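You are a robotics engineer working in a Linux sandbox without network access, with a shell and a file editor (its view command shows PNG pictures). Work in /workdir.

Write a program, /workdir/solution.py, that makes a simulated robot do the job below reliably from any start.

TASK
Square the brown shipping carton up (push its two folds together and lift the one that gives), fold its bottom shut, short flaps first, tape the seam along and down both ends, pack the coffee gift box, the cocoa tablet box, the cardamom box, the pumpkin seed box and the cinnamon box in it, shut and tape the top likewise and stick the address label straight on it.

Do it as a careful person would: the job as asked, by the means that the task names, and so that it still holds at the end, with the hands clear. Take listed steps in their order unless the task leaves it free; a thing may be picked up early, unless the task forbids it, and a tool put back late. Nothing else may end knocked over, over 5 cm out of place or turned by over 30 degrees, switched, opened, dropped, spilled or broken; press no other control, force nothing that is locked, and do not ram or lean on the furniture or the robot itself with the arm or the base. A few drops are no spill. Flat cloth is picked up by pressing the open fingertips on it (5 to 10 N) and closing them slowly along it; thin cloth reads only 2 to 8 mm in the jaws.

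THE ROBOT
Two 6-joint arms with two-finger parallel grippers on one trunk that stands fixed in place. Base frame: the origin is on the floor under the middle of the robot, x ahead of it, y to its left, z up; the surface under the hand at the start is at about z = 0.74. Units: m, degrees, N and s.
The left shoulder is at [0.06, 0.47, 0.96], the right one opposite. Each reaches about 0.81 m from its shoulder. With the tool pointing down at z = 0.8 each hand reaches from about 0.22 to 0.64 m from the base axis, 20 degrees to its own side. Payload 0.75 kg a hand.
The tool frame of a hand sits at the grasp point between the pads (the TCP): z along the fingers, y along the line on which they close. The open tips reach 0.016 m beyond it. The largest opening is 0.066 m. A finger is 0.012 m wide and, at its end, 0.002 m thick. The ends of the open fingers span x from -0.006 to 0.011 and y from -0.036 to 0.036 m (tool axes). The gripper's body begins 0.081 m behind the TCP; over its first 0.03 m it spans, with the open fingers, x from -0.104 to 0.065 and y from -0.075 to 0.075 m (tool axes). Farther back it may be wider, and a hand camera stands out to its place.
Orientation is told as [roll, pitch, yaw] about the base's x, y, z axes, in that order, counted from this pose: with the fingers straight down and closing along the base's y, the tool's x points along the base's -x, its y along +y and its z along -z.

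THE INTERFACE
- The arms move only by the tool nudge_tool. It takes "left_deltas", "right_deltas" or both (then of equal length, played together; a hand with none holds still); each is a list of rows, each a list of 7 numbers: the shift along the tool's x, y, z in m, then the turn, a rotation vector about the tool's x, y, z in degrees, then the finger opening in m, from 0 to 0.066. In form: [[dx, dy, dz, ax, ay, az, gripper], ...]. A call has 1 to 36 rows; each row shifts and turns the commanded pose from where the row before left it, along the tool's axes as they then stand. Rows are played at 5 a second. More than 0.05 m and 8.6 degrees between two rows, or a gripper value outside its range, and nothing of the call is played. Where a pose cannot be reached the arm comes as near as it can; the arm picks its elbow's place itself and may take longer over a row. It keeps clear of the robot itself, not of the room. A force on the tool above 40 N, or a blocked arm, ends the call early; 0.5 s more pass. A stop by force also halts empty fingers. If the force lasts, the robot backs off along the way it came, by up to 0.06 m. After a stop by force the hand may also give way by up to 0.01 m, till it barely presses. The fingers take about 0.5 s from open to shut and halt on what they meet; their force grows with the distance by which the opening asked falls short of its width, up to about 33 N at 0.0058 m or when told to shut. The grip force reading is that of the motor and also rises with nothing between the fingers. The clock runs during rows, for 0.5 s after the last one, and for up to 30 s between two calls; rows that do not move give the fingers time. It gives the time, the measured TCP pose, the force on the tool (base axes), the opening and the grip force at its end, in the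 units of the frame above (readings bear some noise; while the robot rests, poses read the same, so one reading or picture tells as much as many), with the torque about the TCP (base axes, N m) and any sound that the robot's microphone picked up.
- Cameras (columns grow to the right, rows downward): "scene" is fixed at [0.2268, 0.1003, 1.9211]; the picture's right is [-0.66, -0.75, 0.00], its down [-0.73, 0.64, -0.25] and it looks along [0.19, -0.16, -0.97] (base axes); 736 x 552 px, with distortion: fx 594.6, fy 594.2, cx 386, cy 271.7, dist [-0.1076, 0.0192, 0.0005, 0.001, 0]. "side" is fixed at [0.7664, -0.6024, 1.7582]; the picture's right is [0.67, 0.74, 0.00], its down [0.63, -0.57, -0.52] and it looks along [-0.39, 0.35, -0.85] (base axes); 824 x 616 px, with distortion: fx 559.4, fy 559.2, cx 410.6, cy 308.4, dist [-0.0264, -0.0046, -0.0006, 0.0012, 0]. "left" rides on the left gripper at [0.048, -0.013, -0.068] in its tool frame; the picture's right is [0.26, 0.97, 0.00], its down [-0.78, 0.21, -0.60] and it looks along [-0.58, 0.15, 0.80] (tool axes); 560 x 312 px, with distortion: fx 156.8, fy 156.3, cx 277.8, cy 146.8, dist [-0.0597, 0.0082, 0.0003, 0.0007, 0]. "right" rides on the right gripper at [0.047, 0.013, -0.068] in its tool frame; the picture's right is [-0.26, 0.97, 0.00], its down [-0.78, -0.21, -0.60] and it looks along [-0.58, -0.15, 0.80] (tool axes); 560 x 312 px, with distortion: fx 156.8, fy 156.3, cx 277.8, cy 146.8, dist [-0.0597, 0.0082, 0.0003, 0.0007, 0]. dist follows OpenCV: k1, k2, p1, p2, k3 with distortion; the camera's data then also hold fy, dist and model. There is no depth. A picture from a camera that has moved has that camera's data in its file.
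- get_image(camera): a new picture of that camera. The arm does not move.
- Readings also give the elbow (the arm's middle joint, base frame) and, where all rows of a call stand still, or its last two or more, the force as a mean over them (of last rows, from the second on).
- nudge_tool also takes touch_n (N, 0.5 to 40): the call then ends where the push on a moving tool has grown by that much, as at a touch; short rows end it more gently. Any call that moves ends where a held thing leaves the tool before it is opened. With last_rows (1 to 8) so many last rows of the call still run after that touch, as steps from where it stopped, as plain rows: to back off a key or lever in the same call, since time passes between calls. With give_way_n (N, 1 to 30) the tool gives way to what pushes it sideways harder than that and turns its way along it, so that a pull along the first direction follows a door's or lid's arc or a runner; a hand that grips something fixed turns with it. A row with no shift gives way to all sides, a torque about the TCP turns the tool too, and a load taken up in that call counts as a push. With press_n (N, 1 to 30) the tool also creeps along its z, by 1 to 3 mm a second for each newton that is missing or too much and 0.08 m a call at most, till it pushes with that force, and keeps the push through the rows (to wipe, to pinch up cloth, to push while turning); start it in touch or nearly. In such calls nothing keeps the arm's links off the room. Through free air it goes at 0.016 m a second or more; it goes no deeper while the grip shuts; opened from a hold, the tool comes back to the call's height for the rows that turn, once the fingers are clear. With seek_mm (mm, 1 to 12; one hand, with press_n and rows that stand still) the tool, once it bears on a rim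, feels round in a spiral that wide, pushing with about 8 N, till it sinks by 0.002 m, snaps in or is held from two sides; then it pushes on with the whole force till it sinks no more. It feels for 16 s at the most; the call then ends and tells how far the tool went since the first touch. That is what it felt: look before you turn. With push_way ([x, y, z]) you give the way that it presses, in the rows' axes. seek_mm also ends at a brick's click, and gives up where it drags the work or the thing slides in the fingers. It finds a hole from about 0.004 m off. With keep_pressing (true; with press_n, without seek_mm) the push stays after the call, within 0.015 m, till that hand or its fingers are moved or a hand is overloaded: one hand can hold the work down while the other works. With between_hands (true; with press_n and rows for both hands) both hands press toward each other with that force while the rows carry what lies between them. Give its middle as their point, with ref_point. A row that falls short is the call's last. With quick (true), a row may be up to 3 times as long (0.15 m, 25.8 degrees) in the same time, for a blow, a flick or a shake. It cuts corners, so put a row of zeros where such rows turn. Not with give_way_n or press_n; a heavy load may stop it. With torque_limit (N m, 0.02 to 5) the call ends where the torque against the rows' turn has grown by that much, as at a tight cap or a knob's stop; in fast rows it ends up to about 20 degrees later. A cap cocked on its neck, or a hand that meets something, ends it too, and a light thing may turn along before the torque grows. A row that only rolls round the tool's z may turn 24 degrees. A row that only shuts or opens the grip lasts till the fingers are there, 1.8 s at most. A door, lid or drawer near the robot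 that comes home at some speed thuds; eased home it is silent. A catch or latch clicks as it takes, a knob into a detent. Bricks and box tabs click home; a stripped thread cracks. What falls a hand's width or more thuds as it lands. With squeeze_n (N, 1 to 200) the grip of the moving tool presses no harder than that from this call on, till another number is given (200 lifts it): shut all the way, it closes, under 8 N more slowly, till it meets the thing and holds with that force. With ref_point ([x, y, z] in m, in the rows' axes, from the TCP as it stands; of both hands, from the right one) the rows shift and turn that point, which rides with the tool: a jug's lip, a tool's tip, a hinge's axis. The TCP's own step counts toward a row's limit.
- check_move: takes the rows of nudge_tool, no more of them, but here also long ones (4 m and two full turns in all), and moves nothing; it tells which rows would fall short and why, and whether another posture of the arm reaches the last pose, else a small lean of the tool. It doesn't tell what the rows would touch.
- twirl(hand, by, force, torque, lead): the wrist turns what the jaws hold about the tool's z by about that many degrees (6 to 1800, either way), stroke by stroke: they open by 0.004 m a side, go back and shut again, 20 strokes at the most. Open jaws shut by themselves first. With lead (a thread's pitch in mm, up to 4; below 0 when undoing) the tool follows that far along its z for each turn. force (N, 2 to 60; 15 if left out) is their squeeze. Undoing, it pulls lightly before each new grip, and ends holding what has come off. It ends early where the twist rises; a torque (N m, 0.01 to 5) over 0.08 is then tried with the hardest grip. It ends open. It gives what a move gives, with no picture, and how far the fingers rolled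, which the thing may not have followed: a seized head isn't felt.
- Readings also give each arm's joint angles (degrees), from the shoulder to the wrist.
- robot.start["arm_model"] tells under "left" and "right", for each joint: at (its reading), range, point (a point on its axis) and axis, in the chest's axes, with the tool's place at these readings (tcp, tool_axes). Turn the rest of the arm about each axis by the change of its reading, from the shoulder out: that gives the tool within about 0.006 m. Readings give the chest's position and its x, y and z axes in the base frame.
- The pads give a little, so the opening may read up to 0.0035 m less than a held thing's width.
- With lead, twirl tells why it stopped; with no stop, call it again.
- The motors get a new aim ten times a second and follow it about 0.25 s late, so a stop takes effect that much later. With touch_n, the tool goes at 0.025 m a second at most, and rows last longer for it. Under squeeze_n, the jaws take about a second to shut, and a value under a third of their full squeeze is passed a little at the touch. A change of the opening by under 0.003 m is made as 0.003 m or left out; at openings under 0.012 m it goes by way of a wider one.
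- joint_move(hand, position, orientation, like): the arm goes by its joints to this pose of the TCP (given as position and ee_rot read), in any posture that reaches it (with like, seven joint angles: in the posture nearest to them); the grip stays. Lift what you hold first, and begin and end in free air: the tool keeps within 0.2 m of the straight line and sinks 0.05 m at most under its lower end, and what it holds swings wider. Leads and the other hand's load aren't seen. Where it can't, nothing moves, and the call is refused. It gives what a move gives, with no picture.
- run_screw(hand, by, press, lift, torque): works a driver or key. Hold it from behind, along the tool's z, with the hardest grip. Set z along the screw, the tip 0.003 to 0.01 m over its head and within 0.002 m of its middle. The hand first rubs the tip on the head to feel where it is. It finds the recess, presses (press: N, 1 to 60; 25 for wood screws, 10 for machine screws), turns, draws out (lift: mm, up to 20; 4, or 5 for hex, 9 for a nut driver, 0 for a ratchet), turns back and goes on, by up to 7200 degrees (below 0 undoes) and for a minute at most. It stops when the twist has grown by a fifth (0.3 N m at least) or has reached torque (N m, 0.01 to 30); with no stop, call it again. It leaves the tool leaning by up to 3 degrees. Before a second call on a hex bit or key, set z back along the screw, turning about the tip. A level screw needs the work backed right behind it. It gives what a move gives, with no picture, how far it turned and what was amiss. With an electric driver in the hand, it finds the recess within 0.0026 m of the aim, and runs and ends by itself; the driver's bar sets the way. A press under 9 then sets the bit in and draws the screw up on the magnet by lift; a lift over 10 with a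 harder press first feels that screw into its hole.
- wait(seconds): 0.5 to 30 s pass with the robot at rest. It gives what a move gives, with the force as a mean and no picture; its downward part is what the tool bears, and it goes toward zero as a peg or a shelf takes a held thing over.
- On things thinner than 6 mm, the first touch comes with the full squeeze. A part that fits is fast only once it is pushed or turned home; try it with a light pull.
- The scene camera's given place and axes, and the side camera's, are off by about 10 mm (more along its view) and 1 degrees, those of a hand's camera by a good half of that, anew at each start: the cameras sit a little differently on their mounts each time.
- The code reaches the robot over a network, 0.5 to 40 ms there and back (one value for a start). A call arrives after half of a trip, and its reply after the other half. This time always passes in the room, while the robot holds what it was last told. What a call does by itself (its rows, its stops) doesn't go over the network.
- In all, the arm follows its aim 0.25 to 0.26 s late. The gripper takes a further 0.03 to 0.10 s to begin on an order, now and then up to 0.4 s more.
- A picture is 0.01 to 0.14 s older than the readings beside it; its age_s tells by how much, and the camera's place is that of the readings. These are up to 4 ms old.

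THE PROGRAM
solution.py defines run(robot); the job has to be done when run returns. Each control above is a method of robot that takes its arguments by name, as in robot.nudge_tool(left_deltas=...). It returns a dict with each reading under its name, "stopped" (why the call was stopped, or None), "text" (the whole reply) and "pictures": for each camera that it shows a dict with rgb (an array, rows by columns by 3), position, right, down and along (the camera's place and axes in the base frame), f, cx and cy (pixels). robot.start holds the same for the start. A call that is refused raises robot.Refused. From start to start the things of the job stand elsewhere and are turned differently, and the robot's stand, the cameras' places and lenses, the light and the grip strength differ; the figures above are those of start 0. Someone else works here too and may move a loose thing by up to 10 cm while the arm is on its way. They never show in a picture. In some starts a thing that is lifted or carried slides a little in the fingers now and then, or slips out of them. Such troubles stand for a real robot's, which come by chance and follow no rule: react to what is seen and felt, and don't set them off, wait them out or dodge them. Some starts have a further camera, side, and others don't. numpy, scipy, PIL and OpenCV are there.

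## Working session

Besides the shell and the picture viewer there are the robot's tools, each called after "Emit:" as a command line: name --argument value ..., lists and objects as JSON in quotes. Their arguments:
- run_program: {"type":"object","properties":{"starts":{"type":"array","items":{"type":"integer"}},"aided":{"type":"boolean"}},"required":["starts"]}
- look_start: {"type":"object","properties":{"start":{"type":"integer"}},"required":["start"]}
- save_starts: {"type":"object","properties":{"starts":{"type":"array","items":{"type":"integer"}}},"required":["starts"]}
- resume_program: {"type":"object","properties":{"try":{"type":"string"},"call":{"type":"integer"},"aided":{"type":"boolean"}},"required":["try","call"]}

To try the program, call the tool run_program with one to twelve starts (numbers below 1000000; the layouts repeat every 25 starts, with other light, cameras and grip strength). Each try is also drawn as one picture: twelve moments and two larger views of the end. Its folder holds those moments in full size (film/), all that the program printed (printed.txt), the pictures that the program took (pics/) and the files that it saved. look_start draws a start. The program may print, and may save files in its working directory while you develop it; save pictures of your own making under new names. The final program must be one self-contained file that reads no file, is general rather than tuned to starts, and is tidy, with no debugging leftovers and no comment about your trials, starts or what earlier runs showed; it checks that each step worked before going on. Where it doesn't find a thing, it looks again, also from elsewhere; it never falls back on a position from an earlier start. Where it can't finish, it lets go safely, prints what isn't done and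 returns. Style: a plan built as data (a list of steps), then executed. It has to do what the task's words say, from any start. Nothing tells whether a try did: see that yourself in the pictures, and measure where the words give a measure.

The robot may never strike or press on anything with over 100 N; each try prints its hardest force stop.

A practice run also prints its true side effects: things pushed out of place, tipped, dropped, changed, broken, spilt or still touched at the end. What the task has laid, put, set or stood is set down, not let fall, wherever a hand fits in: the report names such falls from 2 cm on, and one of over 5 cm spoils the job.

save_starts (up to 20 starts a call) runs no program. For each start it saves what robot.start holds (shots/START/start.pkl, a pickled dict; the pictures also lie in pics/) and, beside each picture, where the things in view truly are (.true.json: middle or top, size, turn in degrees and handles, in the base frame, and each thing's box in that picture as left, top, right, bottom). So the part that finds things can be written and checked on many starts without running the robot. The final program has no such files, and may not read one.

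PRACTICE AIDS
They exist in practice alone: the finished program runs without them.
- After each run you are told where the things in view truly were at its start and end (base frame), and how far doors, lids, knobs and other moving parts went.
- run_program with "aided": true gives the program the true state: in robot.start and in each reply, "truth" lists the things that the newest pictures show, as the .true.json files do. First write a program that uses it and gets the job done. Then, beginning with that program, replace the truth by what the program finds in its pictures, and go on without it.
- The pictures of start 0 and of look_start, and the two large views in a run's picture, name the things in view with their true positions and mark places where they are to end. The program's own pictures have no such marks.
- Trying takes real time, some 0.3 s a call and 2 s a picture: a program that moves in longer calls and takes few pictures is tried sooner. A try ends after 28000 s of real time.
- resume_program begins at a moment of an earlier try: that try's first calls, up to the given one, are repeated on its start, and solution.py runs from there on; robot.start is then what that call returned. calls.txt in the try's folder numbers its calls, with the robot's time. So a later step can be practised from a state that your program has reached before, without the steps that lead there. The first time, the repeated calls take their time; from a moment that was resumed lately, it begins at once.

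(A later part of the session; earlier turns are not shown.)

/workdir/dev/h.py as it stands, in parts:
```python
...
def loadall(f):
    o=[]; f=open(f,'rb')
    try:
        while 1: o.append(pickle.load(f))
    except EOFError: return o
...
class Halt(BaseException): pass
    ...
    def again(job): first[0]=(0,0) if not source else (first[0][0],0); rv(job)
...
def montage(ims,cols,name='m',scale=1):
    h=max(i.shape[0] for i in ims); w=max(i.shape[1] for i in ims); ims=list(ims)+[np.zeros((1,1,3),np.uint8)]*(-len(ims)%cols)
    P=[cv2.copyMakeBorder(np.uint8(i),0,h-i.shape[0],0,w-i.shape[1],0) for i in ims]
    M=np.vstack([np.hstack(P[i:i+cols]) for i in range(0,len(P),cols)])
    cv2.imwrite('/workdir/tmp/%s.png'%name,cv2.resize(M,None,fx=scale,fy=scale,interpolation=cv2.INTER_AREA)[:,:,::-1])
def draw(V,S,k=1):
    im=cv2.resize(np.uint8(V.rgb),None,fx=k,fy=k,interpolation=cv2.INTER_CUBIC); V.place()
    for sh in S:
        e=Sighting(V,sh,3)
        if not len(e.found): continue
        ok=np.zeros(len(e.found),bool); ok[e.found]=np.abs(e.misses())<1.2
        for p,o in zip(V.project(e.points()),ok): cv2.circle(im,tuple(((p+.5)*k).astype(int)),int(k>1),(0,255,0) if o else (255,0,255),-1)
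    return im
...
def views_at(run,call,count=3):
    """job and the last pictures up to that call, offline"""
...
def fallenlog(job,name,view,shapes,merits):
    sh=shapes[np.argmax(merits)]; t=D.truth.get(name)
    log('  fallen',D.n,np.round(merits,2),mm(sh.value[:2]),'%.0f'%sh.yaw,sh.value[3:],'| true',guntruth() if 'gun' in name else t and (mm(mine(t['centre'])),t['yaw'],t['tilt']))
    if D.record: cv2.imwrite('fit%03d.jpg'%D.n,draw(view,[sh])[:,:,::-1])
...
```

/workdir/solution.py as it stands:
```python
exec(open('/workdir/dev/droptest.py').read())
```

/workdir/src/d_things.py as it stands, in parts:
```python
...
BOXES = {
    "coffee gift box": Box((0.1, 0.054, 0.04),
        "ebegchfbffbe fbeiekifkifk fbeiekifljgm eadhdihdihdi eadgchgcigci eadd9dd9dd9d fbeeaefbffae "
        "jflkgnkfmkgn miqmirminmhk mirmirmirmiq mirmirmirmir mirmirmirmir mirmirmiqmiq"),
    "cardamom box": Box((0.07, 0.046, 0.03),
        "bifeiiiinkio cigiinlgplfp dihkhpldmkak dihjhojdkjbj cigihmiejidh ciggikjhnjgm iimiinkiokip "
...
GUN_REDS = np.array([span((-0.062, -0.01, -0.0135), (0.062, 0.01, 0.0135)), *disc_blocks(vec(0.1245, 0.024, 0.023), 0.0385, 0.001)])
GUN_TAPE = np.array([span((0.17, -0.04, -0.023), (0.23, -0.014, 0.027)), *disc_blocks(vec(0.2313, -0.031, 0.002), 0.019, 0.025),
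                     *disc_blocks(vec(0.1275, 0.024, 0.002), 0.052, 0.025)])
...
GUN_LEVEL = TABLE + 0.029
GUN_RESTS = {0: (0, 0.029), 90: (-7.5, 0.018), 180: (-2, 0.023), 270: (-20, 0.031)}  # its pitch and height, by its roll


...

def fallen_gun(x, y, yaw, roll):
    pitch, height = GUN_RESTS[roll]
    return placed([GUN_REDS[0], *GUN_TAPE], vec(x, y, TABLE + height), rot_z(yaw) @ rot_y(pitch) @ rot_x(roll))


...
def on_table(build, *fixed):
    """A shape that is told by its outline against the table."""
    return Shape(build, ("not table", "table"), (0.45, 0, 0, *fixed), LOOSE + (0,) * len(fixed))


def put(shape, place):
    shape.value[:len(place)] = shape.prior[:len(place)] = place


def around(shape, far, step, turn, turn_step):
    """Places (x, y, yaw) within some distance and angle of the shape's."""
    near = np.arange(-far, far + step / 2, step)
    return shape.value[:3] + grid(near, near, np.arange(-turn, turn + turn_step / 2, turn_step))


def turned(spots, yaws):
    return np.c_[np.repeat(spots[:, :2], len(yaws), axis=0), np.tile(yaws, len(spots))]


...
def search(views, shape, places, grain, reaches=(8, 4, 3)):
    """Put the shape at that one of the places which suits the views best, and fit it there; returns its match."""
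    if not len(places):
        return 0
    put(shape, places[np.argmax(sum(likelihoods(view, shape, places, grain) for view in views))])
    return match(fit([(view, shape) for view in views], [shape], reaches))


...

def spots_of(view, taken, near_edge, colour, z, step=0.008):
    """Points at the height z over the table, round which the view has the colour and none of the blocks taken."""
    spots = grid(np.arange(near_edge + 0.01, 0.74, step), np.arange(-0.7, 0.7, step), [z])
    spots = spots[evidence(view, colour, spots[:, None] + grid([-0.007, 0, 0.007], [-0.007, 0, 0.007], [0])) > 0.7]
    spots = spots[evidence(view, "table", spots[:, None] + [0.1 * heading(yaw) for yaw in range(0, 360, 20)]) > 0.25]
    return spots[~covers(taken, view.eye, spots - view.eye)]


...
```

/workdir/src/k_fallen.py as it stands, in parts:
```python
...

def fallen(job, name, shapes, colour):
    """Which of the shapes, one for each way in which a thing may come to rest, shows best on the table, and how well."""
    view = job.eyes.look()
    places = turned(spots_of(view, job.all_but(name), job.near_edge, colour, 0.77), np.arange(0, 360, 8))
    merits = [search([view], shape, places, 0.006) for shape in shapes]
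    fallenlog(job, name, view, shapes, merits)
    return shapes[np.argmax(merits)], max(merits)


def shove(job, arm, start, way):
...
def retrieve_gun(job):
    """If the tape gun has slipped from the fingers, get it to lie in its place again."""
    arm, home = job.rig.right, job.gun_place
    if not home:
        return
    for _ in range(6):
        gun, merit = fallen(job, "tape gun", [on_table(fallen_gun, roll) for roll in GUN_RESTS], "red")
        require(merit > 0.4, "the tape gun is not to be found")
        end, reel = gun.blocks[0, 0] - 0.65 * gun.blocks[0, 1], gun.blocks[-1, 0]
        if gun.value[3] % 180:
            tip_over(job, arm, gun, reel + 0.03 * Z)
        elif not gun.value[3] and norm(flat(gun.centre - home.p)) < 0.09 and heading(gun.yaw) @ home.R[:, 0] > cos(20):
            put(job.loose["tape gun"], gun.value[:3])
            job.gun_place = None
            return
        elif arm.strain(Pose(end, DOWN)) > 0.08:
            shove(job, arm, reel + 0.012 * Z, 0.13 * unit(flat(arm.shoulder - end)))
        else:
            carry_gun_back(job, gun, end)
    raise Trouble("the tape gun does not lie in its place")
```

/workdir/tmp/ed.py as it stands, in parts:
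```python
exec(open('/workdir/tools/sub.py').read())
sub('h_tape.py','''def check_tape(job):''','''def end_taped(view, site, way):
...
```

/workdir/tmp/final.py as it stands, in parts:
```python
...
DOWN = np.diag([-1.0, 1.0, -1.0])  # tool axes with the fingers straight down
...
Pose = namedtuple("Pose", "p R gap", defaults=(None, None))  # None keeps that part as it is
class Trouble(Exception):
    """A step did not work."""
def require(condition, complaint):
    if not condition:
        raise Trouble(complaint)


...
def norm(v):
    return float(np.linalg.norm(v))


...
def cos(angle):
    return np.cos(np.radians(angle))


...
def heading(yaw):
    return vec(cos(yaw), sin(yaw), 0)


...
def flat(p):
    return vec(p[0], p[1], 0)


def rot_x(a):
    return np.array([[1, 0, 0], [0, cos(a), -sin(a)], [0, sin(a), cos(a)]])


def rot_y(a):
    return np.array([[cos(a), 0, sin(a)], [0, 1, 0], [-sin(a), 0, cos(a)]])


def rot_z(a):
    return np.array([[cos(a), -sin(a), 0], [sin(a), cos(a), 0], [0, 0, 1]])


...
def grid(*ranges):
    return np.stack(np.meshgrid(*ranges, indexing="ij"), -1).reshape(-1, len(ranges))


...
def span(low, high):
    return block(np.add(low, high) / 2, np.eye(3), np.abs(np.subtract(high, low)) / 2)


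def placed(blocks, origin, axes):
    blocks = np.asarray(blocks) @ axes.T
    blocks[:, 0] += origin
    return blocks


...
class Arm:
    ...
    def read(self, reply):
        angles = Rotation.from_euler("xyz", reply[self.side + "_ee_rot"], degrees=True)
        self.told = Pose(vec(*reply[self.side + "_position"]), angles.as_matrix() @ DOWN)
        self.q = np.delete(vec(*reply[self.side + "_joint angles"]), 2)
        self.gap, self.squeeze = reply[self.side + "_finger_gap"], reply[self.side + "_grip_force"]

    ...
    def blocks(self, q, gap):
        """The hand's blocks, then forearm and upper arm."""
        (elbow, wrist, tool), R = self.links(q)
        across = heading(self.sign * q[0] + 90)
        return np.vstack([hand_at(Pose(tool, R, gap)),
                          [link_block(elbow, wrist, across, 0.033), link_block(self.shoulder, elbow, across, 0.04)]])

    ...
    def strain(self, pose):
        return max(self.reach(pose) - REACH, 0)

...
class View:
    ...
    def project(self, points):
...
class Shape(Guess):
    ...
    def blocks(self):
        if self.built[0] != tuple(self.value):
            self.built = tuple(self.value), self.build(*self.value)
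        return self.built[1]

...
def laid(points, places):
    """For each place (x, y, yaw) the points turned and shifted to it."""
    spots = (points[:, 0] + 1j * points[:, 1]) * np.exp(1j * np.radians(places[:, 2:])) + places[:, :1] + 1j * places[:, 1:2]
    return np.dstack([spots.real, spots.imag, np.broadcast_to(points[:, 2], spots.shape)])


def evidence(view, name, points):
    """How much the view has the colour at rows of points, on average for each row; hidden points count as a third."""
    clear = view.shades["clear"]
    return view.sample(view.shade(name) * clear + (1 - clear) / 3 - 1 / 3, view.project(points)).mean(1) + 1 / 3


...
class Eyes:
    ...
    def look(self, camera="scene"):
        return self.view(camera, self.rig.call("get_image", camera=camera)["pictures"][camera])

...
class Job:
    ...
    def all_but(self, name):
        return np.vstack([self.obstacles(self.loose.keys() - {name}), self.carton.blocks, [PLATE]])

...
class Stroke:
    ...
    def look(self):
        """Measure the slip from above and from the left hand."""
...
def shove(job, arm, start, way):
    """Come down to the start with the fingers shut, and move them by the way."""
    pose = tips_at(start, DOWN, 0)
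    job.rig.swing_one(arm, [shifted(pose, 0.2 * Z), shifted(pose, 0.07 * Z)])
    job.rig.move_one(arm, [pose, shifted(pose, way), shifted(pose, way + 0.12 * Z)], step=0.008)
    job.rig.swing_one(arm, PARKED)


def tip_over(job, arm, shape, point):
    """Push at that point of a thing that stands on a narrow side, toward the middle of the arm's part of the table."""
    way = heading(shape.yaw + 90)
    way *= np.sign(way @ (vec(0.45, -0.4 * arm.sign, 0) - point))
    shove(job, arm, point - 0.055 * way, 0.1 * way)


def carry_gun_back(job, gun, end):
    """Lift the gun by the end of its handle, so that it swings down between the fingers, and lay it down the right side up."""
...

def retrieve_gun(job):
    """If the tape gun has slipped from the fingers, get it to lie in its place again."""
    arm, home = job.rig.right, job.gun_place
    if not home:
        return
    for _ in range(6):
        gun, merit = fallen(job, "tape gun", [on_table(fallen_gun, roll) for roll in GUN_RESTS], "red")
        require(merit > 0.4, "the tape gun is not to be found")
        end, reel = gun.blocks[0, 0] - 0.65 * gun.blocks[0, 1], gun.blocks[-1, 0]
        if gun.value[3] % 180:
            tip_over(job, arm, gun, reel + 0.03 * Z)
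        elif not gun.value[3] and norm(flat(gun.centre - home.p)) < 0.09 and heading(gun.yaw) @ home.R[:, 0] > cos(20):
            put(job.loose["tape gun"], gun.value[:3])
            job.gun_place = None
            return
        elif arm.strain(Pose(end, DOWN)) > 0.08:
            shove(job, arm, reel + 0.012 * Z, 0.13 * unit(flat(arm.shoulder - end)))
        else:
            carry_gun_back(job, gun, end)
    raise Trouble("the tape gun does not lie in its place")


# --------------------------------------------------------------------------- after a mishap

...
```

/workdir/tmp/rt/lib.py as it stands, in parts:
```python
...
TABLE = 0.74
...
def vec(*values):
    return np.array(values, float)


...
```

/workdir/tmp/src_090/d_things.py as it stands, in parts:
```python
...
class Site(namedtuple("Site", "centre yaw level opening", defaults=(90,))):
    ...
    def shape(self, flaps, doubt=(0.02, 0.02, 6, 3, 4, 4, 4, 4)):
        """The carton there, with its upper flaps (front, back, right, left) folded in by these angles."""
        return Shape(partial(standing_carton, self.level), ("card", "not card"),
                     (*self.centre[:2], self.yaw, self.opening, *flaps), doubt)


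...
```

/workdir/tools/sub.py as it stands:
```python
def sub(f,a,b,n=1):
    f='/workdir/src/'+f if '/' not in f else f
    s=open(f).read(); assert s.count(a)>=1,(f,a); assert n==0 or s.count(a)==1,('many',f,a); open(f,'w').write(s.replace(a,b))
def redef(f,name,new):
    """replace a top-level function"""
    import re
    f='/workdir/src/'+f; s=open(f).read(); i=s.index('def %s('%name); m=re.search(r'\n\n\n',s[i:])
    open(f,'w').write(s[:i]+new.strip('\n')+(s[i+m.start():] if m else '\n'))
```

View /workdir/tmp/m.png

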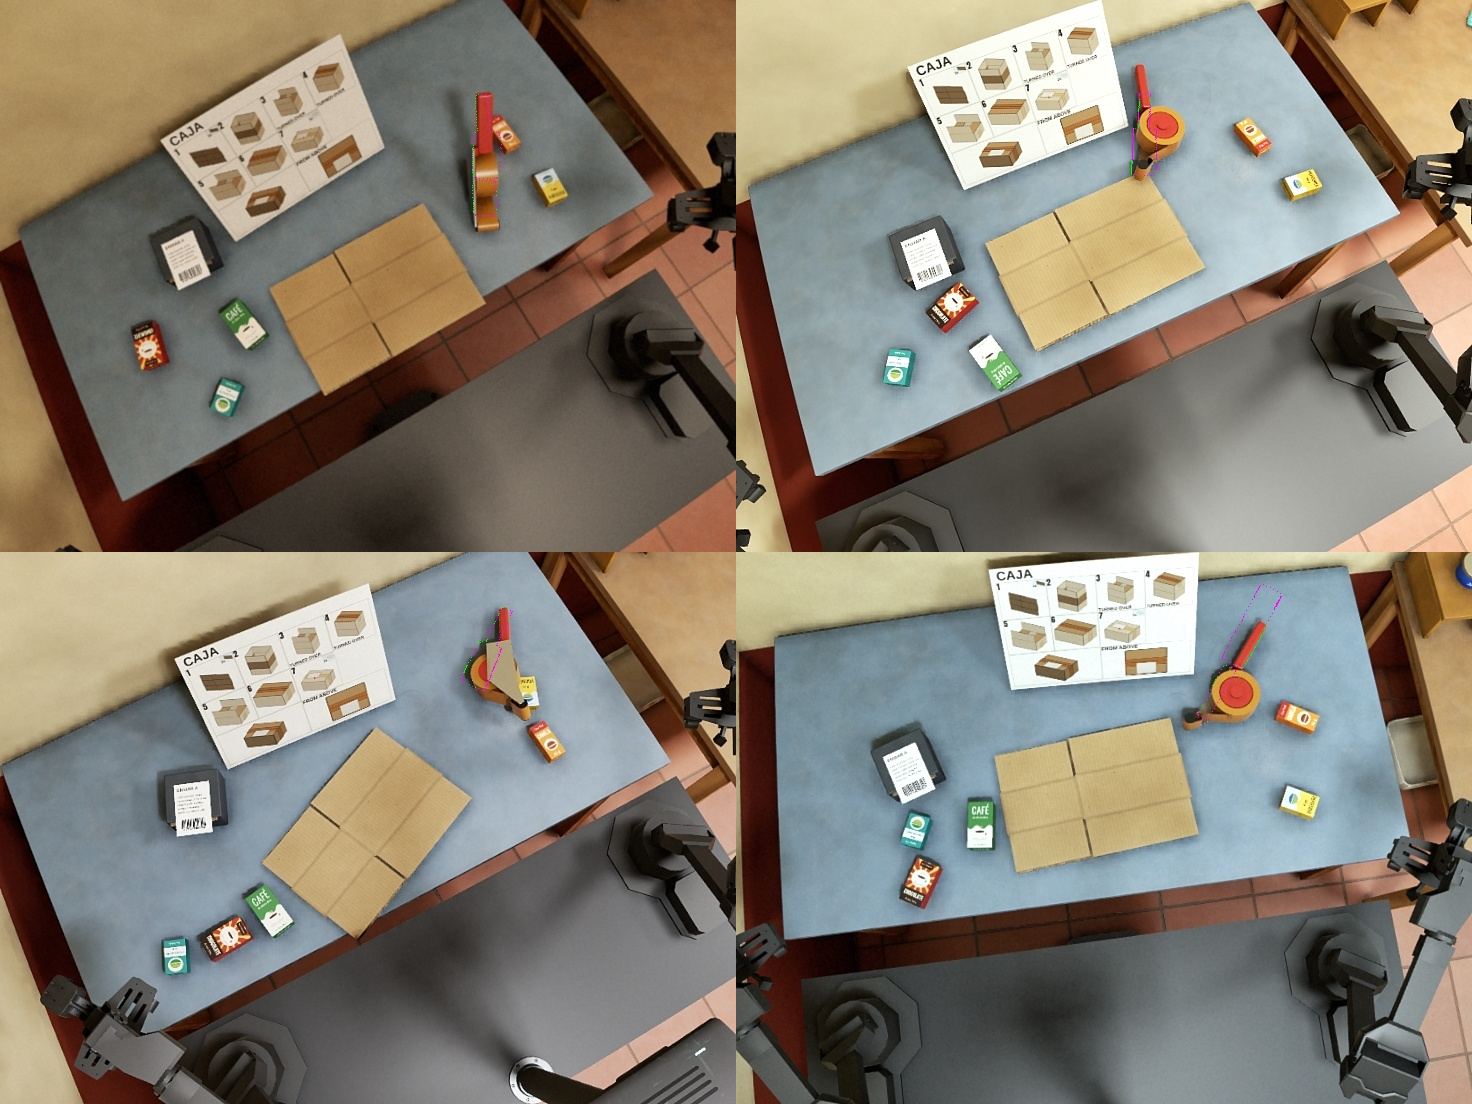

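```bash
cd /workdir && cat > tmp/g5.py <<'E'
exec(open('/workdir/dev/h.py').read())
for run in ('121_start3014','121_start3020','121_start3023'):
    M=loadall('/workdir/runs/%s/marks.pkl'%run); R={n:r for n,k,r in loadall('/workdir/runs/%s/replies.pkl'%run) if r and 'time_s' in r}
    for a,b in zip(M,M[1:]):
        if a[1]=='put_gun_back':
            print(run[-4:],a[0],' '.join('%.0fs:%.1fN/%.1f'%(R[n]['time_s'],R[n]['right_grip_force'],R[n]['right_finger_gap']*1000) for n in range(a[0],min(a[0]+8,b[0])) if n in R))
E
python tmp/g5.py; for r in 111_start3:237 121_start3016:224 121_start3020:253; do grep -B3 -A3 "STOP ${r#*:}" runs/${r%:*}/log.txt | cut -c1-150; done
```

```text
3014 169 397s:23.0N/25.7 402s:22.9N/25.7 405s:23.1N/22.8 410s:22.5N/21.8 411s:23.0N/21.8 419s:22.8N/21.8 420s:22.7N/21.8 421s:22.7N/21.8
3014 412 983s:23.1N/25.7 987s:23.9N/25.7 991s:22.5N/22.8 996s:23.0N/21.8 997s:23.0N/21.8 1005s:17.2N/0.0 1007s:16.9N/0.0 1007s:17.3N/0.0
3020 169 379s:33.6N/24.0 383s:33.1N/24.0 390s:33.2N/22.1 394s:32.8N/21.8 396s:33.1N/21.8 404s:33.2N/21.6 404s:33.3N/21.6 412s:32.6N/21.6
3020 442 1000s:32.6N/23.5 1004s:33.2N/23.5 1009s:33.6N/22.1 1013s:23.2N/0.0 1014s:23.0N/0.0 1016s:23.4N/0.0 1024s:23.7N/0.0 1024s:23.4N/0.0
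3023 167 384s:21.2N/26.2 388s:20.7N/26.2 395s:20.6N/22.4 400s:20.8N/21.9 401s:21.2N/21.9 409s:21.1N/21.9 410s:21.1N/21.9 411s:20.7N/21.9
3023 390 948s:21.3N/25.6 952s:20.8N/25.6 957s:20.8N/21.9 961s:21.1N/21.9 963s:21.4N/21.9 970s:15.7N/0.0 972s:16.1N/0.0 973s:15.8N/0.0
  confirm 231 coff hand 0.97
  over 231 coff [329 219] 15 err [0 1] -0.2 match 0.72
room [32]
STOP 237 stopped in row 5 (left hand): the held thing left the tool; the commanded pose is now the 
   coff lifted 238 hand [-9  7 72] tilt 0 lag [-4 -2  9] gap 0.0
TROUBLE 238 pack_box_coff the coffee gift box is not between the fingers
at 238  th=92 c [402  -1 792] yaw=-22.1 tilt=0 roll=180 bb=90 fb=90 rb=90 lag [ 3 -4  9] [-3 -5  0]
  over 217 coff [372 229] 267 err [1 2] 1.6
room [27]
   coff lifted 223 hand [ 7  2 16] tilt 1 lag [ 3  0 -5] gap 0.0528
STOP 224 stopped in row 6 (left hand): the held thing left the tool; the commanded pose is now the 
SND 224 thud
   coff over 229 hand [-157 -317   92] tilt 0 at [101 227  13] yaw -56 lag [0 0 3] gap 0.0
TROUBLE 229 pack_box_coff the coffee gift box has slipped from the fingers
  confirm 248 coco hand 0.83
  over 248 coco [359 388] 178 err [-4 -1] -2.1
room [52]
STOP 253 stopped in row 6 (left hand): the held thing left the tool; the commanded pose is now the 
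   coco lifted 254 hand [ 4  2 58] tilt 0 lag [-1  0 -3] gap 0.0
TROUBLE 254 pack_box_coco the cocoa tablet box is not between the fingers
at 254  th=92 c [401   1 792] yaw=-22.4 tilt=0 roll=180 bb=90 rb=90 lag [ 1  0 -3] [-1 -2 -1]
```

```bash
cd /workdir && python - <<'E'
exec(open('tools/sub.py').read())
sub('d_things.py','''GUN_RESTS = {0: (0, 0.029), 90: (-7.5, 0.018), 180: (-2, 0.023), 270: (-20, 0.031)}  # its pitch and height, by its roll
''','''GUN_RESTS = ((0, 0, 0.029), (180, -2, 0.023), (90, -7.5, 0.018), (270, -20, 0.031), (270, 49, 0.168))  # roll, pitch, handle's height
''')
redef('d_things.py','fallen_gun','''
def fallen_gun(x, y, yaw, roll, pitch, height):
    return placed([GUN_REDS[0], *GUN_TAPE], vec(x, y, TABLE + height), rot_z(yaw) @ rot_y(pitch) @ rot_x(roll))
''')
sub('d_things.py','def spots_of(view, taken, near_edge, colour, z, step=0.008):','def spots_of(view, taken, near_edge, colour, z, far=0.74):')
sub('d_things.py','np.arange(near_edge + 0.01, 0.74, step), np.arange(-0.7, 0.7, step)','np.arange(near_edge + 0.01, far, 0.008), np.arange(-0.7, 0.7, 0.008)')
redef('k_fallen.py','fallen','''
def fallen(job, name, shapes, colour):
    """Which of the shapes, one for each way in which a thing may come to rest, shows best on the table, and how well."""
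    view = job.eyes.look()
    spots = partial(spots_of, view, job.all_but(name), job.near_edge, colour, far=0.88)
    merits = [search([view], shape, turned(spots(shape.blocks[0, 0, 2]), np.arange(0, 360, 6)), 0.006) for shape in shapes]
    fallenlog(job, name, view, shapes, merits)
    return shapes[np.argmax(merits)], max(merits)
''')
sub('k_fallen.py','[on_table(fallen_gun, roll) for roll in GUN_RESTS]','[on_table(fallen_gun, *rest) for rest in GUN_RESTS]')
E
cat > tmp/ev_fall.py <<'E'
exec(open('/workdir/dev/h.py').read())
ims=[]
for run,call in (('122_start1',55),('122_start3',57),('122_start4',54),('122_start9',54),('121_start3014',425),('121_start3020',454),('121_start3023',402)):
    job,V=views_at(run,call,1)
    if 'start30' in run:
        for n in list(job.loose):
            if n in BOXES: del job.loose[n]
    job.eyes.look=lambda c='scene':V[0]; t=time.time()
    g,m=fallen(job,'tape gun',[on_table(fallen_gun,*r) for r in GUN_RESTS],'red')
    c=V[0].project(g.blocks[-1,:1])[0].astype(int); im=cv2.copyMakeBorder(draw(V[0],[g],2),200,200,200,200,0); ims.append(im[2*c[1]:2*c[1]+400,2*c[0]:2*c[0]+400])
montage(ims,4)
E
python tmp/ev_fall.py
```

```text
  fallen 54 [0.31 0.23 0.39 0.17 0.43] [ 586 -439] 324 [270.     49.      0.168] | true h [ 622 -439  908] yaw 156 pitch -59 tilt 90
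  fallen 56 [0.58 0.18 0.3  0.24 0.48] [ 812 -337] 162 [0.    0.    0.029] | true h [ 818 -337  774] yaw 172 pitch -1 tilt 7
  fallen 53 [0.16 0.23 0.16 0.25 0.17] [ 702 -478] 128 [270.    -20.      0.031] | true h [ 687 -479  771] yaw 139 pitch 5 tilt 158
  fallen 53 [0.69 0.24 0.25 0.07 0.21] [ 791 -423] 144 [0.    0.    0.029] | true h [ 796 -426  769] yaw 153 pitch 0 tilt 0
  fallen 423 [0.09 0.09 0.19 0.23 0.21] [ 624 -711] 117 [270.    -20.      0.031] | true h [ 716 -443  761] yaw -153 pitch 4 tilt 176
  fallen 452 [0.18 0.21 0.25 0.1  0.17] [ 673 -593] 114 [90.    -7.5    0.018] | true h [ 669 -589  772] yaw 112 pitch 10 tilt 90
  fallen 400 [0.19 0.18 0.12 0.2  0.12] [ 816 -421] 178 [270.    -20.      0.031] | true h [ 778 -426  772] yaw 179 pitch 10 tilt 90
```

View /workdir/tmp/m.png

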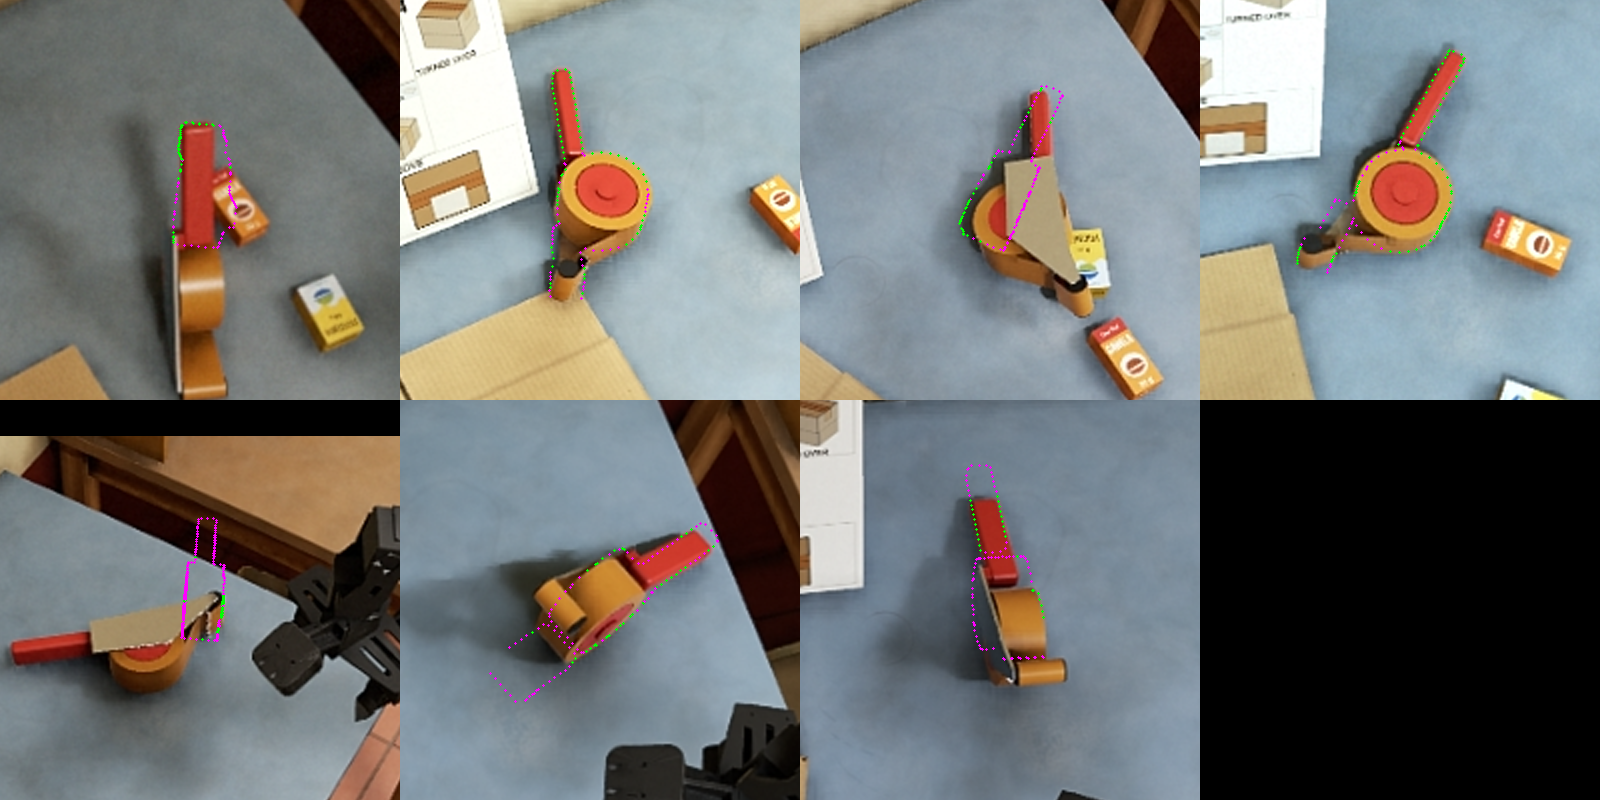

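```bash
cd /workdir && python - <<'E'
exec(open('tools/sub.py').read())
redef('d_things.py','fallen_gun','''
def fallen_gun(x, y, yaw, roll, pitch, height):
    blocks = [GUN_REDS[0], span((0.056, -0.033, -0.029), (0.18, 0.018, -0.026)), *GUN_TAPE]
    return placed(blocks, vec(x, y, TABLE + height), rot_z(yaw) @ rot_y(pitch) @ rot_x(roll))
''')
redef('k_fallen.py','fallen','''
def fallen(job, name, shapes, colour):
    """Which of the shapes, one for each way in which a thing may come to rest, shows best on the table, and how well.

    Their first block has the colour."""
    view, merits = job.eyes.look(), []
    for shape in shapes:
        cores = grid([1], *[(-0.7, 0, 0.7)] * 3) @ shape.blocks - shape.centre
        places = turned(spots_of(view, job.all_but(name), job.near_edge, colour, shape.blocks[0, 0, 2], 0.88), np.arange(0, 360, 6))
        if len(places):
            put(shape, places[np.argmax(evidence(view, colour, laid(cores[0], places))
                                        + evidence(view, "not table", laid(cores.reshape(-1, 3)[::7], places)))])
        merits.append(search([view], shape, around(shape, 0.03, 0.005, 16, 4), 0.005))
    fallenlog(job, name, view, shapes, merits)
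    return shapes[np.argmax(merits)], max(merits)
''')
E
python tmp/ev_fall.py
```

```text
  fallen 54 [0.14 0.07 0.1  0.06 0.08] [360 660] 2 [0.    0.    0.029] | true h [ 622 -439  908] yaw 156 pitch -59 tilt 90
  fallen 56 [0.16 0.03 0.09 0.08 0.07] [301 666] 2 [0.    0.    0.029] | true h [ 818 -337  774] yaw 172 pitch -1 tilt 7
  fallen 53 [0.09 0.04 0.14 0.07 0.09] [ 547 -675] 184 [90.    -7.5    0.018] | true h [ 687 -479  771] yaw 139 pitch 5 tilt 158
  fallen 53 [0.11 0.14 0.15 0.15 0.18] [ 586 -675] 270 [270.     49.      0.168] | true h [ 796 -426  769] yaw 153 pitch 0 tilt 0
  fallen 423 [0.23 0.39 0.13 0.09 0.1 ] [ 718 -432] 216 [180.     -2.      0.023] | true h [ 716 -443  761] yaw -153 pitch 4 tilt 176
  fallen 452 [0.08 0.11 0.07 0.17 0.13] [ 588 -667] 14 [270.    -20.      0.031] | true h [ 669 -589  772] yaw 112 pitch 10 tilt 90
  fallen 400 [0.15 0.14 0.12 0.05 0.1 ] [759 669] 362 [0.    0.    0.029] | true h [ 778 -426  772] yaw 179 pitch 10 tilt 90
```

View /workdir/tmp/m.png

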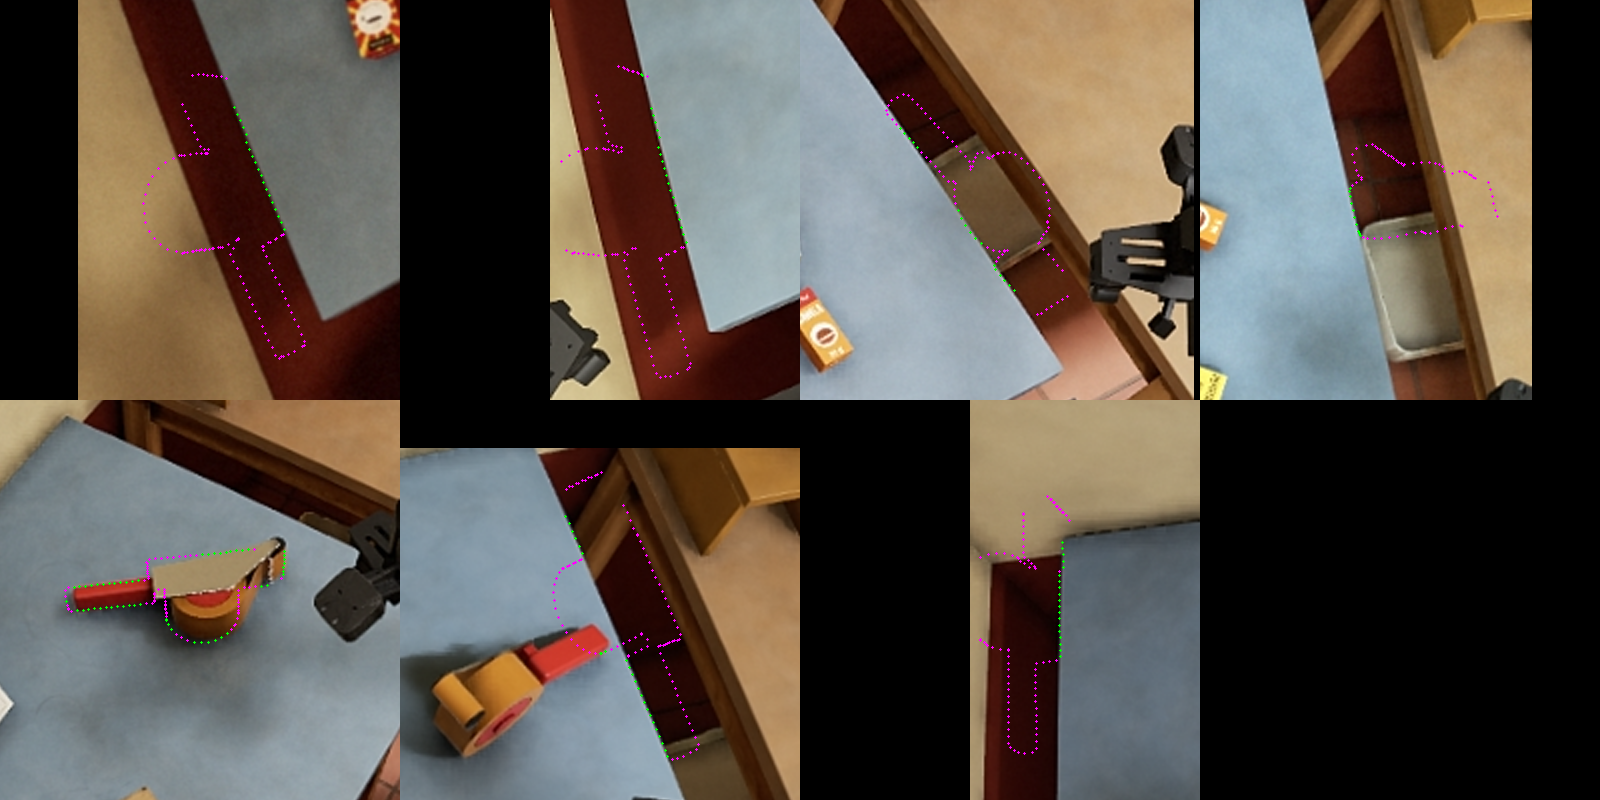

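```bash
cd /workdir && python - <<'E'
exec(open('tools/sub.py').read())
sub('k_fallen.py','''            put(shape, places[np.argmax(evidence(view, colour, laid(cores[0], places))
                                        + evidence(view, "not table", laid(cores.reshape(-1, 3)[::7], places)))])
''','''            put(shape, places[np.argmax(sum(evidence(view, shade, laid(points, places)) for shade, points in signs))])
''')
sub('k_fallen.py','''        places = turned(''','''        signs = (colour, cores[0]), ("not table", np.vstack(cores)[::7]), ("table", np.vstack([cores[0] + 0.06 * Y, cores[0] - 0.06 * Y]))
        places = turned(''')
E
python tmp/ev_fall.py
```

```text
  fallen 54 [0.28 0.12 0.46 0.25 0.36] [ 662 -485] 150 [90.    -7.5    0.018] | true h [ 622 -439  908] yaw 156 pitch -59 tilt 90
  fallen 56 [0.62 0.11 0.17 0.09 0.51] [ 811 -337] 163 [0.    0.    0.029] | true h [ 818 -337  774] yaw 172 pitch -1 tilt 7
  fallen 53 [0.1  0.19 0.12 0.34 0.05] [ 669 -461] 146 [270.    -20.      0.031] | true h [ 687 -479  771] yaw 139 pitch 5 tilt 158
  fallen 53 [0.73 0.14 0.23 0.18 0.4 ] [ 790 -423] 144 [0.    0.    0.029] | true h [ 796 -426  769] yaw 153 pitch 0 tilt 0
  fallen 423 [0.28 0.39 0.25 0.51 0.09] [ 705 -434] 202 [270.    -20.      0.031] | true h [ 716 -443  761] yaw -153 pitch 4 tilt 176
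  fallen 452 [0.12 0.2  0.28 0.56 0.23] [ 667 -581] 111 [270.    -20.      0.031] | true h [ 669 -589  772] yaw 112 pitch 10 tilt 90
  fallen 400 [0.11 0.14 0.14 0.36 0.14] [ 786 -423] 179 [270.    -20.      0.031] | true h [ 778 -426  772] yaw 179 pitch 10 tilt 90
```

View /workdir/tmp/m.png

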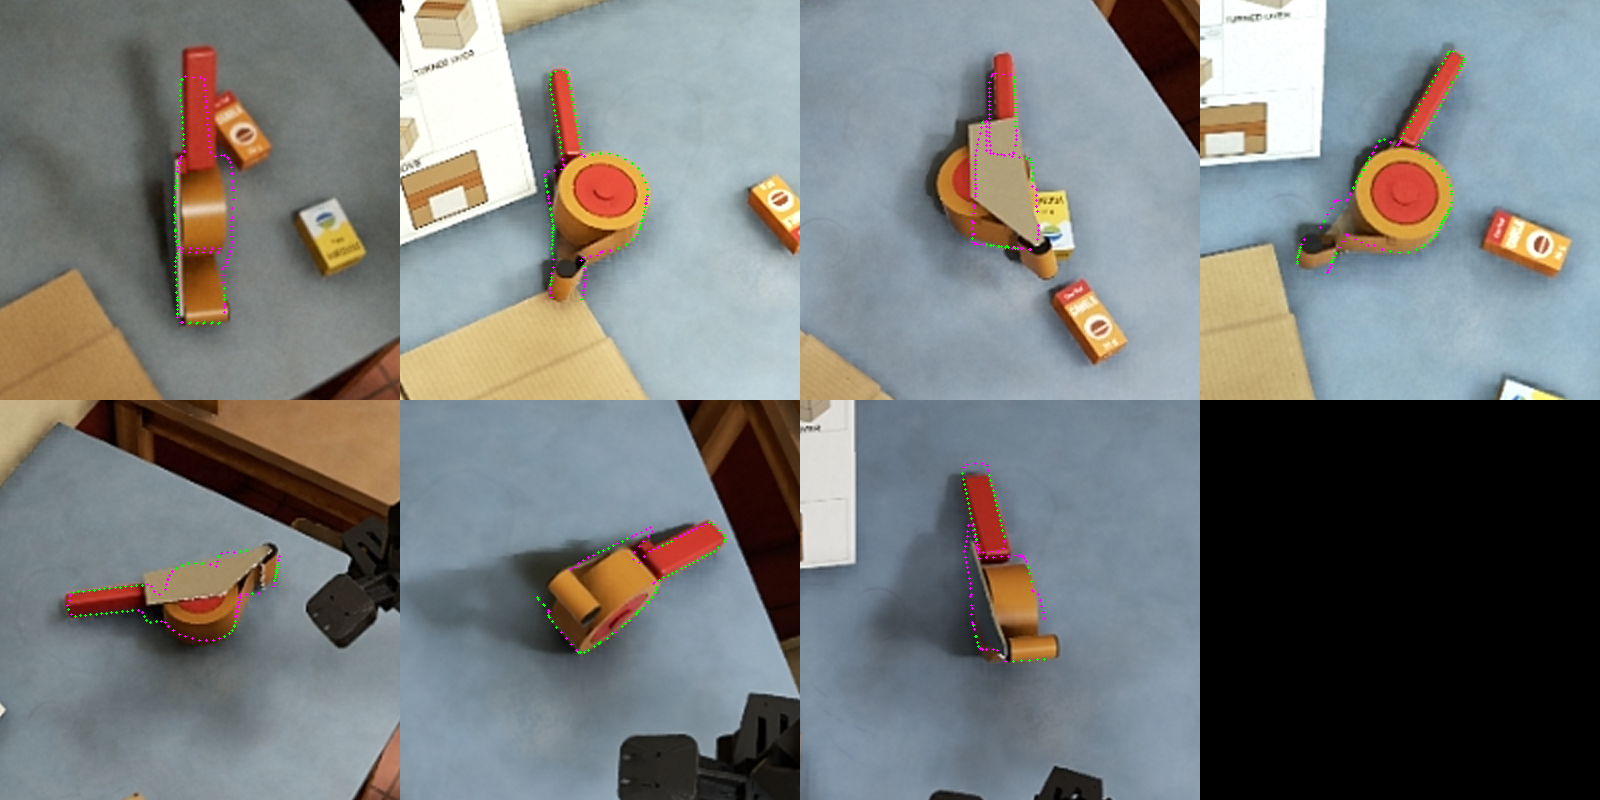

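```bash
cd /workdir && python - <<'E'
exec(open('tools/sub.py').read())
redef('k_fallen.py','retrieve_gun','''
def retrieve_gun(job):
    """If the tape gun has slipped from the fingers, get it to lie in its place again."""
    arm, home, rests = job.rig.right, job.gun_place, GUN_RESTS
    if not home:
        return
    for _ in range(6):
        gun, merit = fallen(job, "tape gun", [on_table(fallen_gun, *rest) for rest in rests], "red")
        require(merit > 0.15, "the tape gun is not to be found")
        end, reel, roll = gun.blocks[0, 0] - 0.65 * gun.blocks[0, 1], gun.blocks[-1, 0], gun.value[3]
        if roll % 180:
            tip_over(job, arm, flat(reel) + (TABLE + 0.075) * Z, heading(gun.yaw + 90))
            rests = GUN_RESTS[:2]
        elif not roll and norm(flat(gun.centre - home.p)) < 0.09 and heading(gun.yaw) @ home.R[:, 0] > cos(20):
            put(job.loose["tape gun"], gun.value[:3])
            job.gun_place = None
            return
        elif arm.strain(Pose(end, DOWN)) > 0.08:
            shove(job, arm, reel + 0.012 * Z, flat(home.p + 0.06 * home.R[:, 0] - reel))
        else:
            carry_gun_back(job, gun, end)
    raise Trouble("the tape gun does not lie in its place")
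''')
redef('k_fallen.py','tip_over','''
def tip_over(job, arm, point, across):
    """Sweep across that point of a thing that stands on a narrow side, toward the middle of the arm's part of the table."""
    way = across * np.sign(across @ (vec(0.45, -0.4 * arm.sign, 0) - point))
    shove(job, arm, point - 0.065 * way, 0.12 * way)
''')
E
python tools/build.py tmp/final.py
```

```text
undefined set()
unused set()
unread attributes set()
2087 lines; longest 142
```

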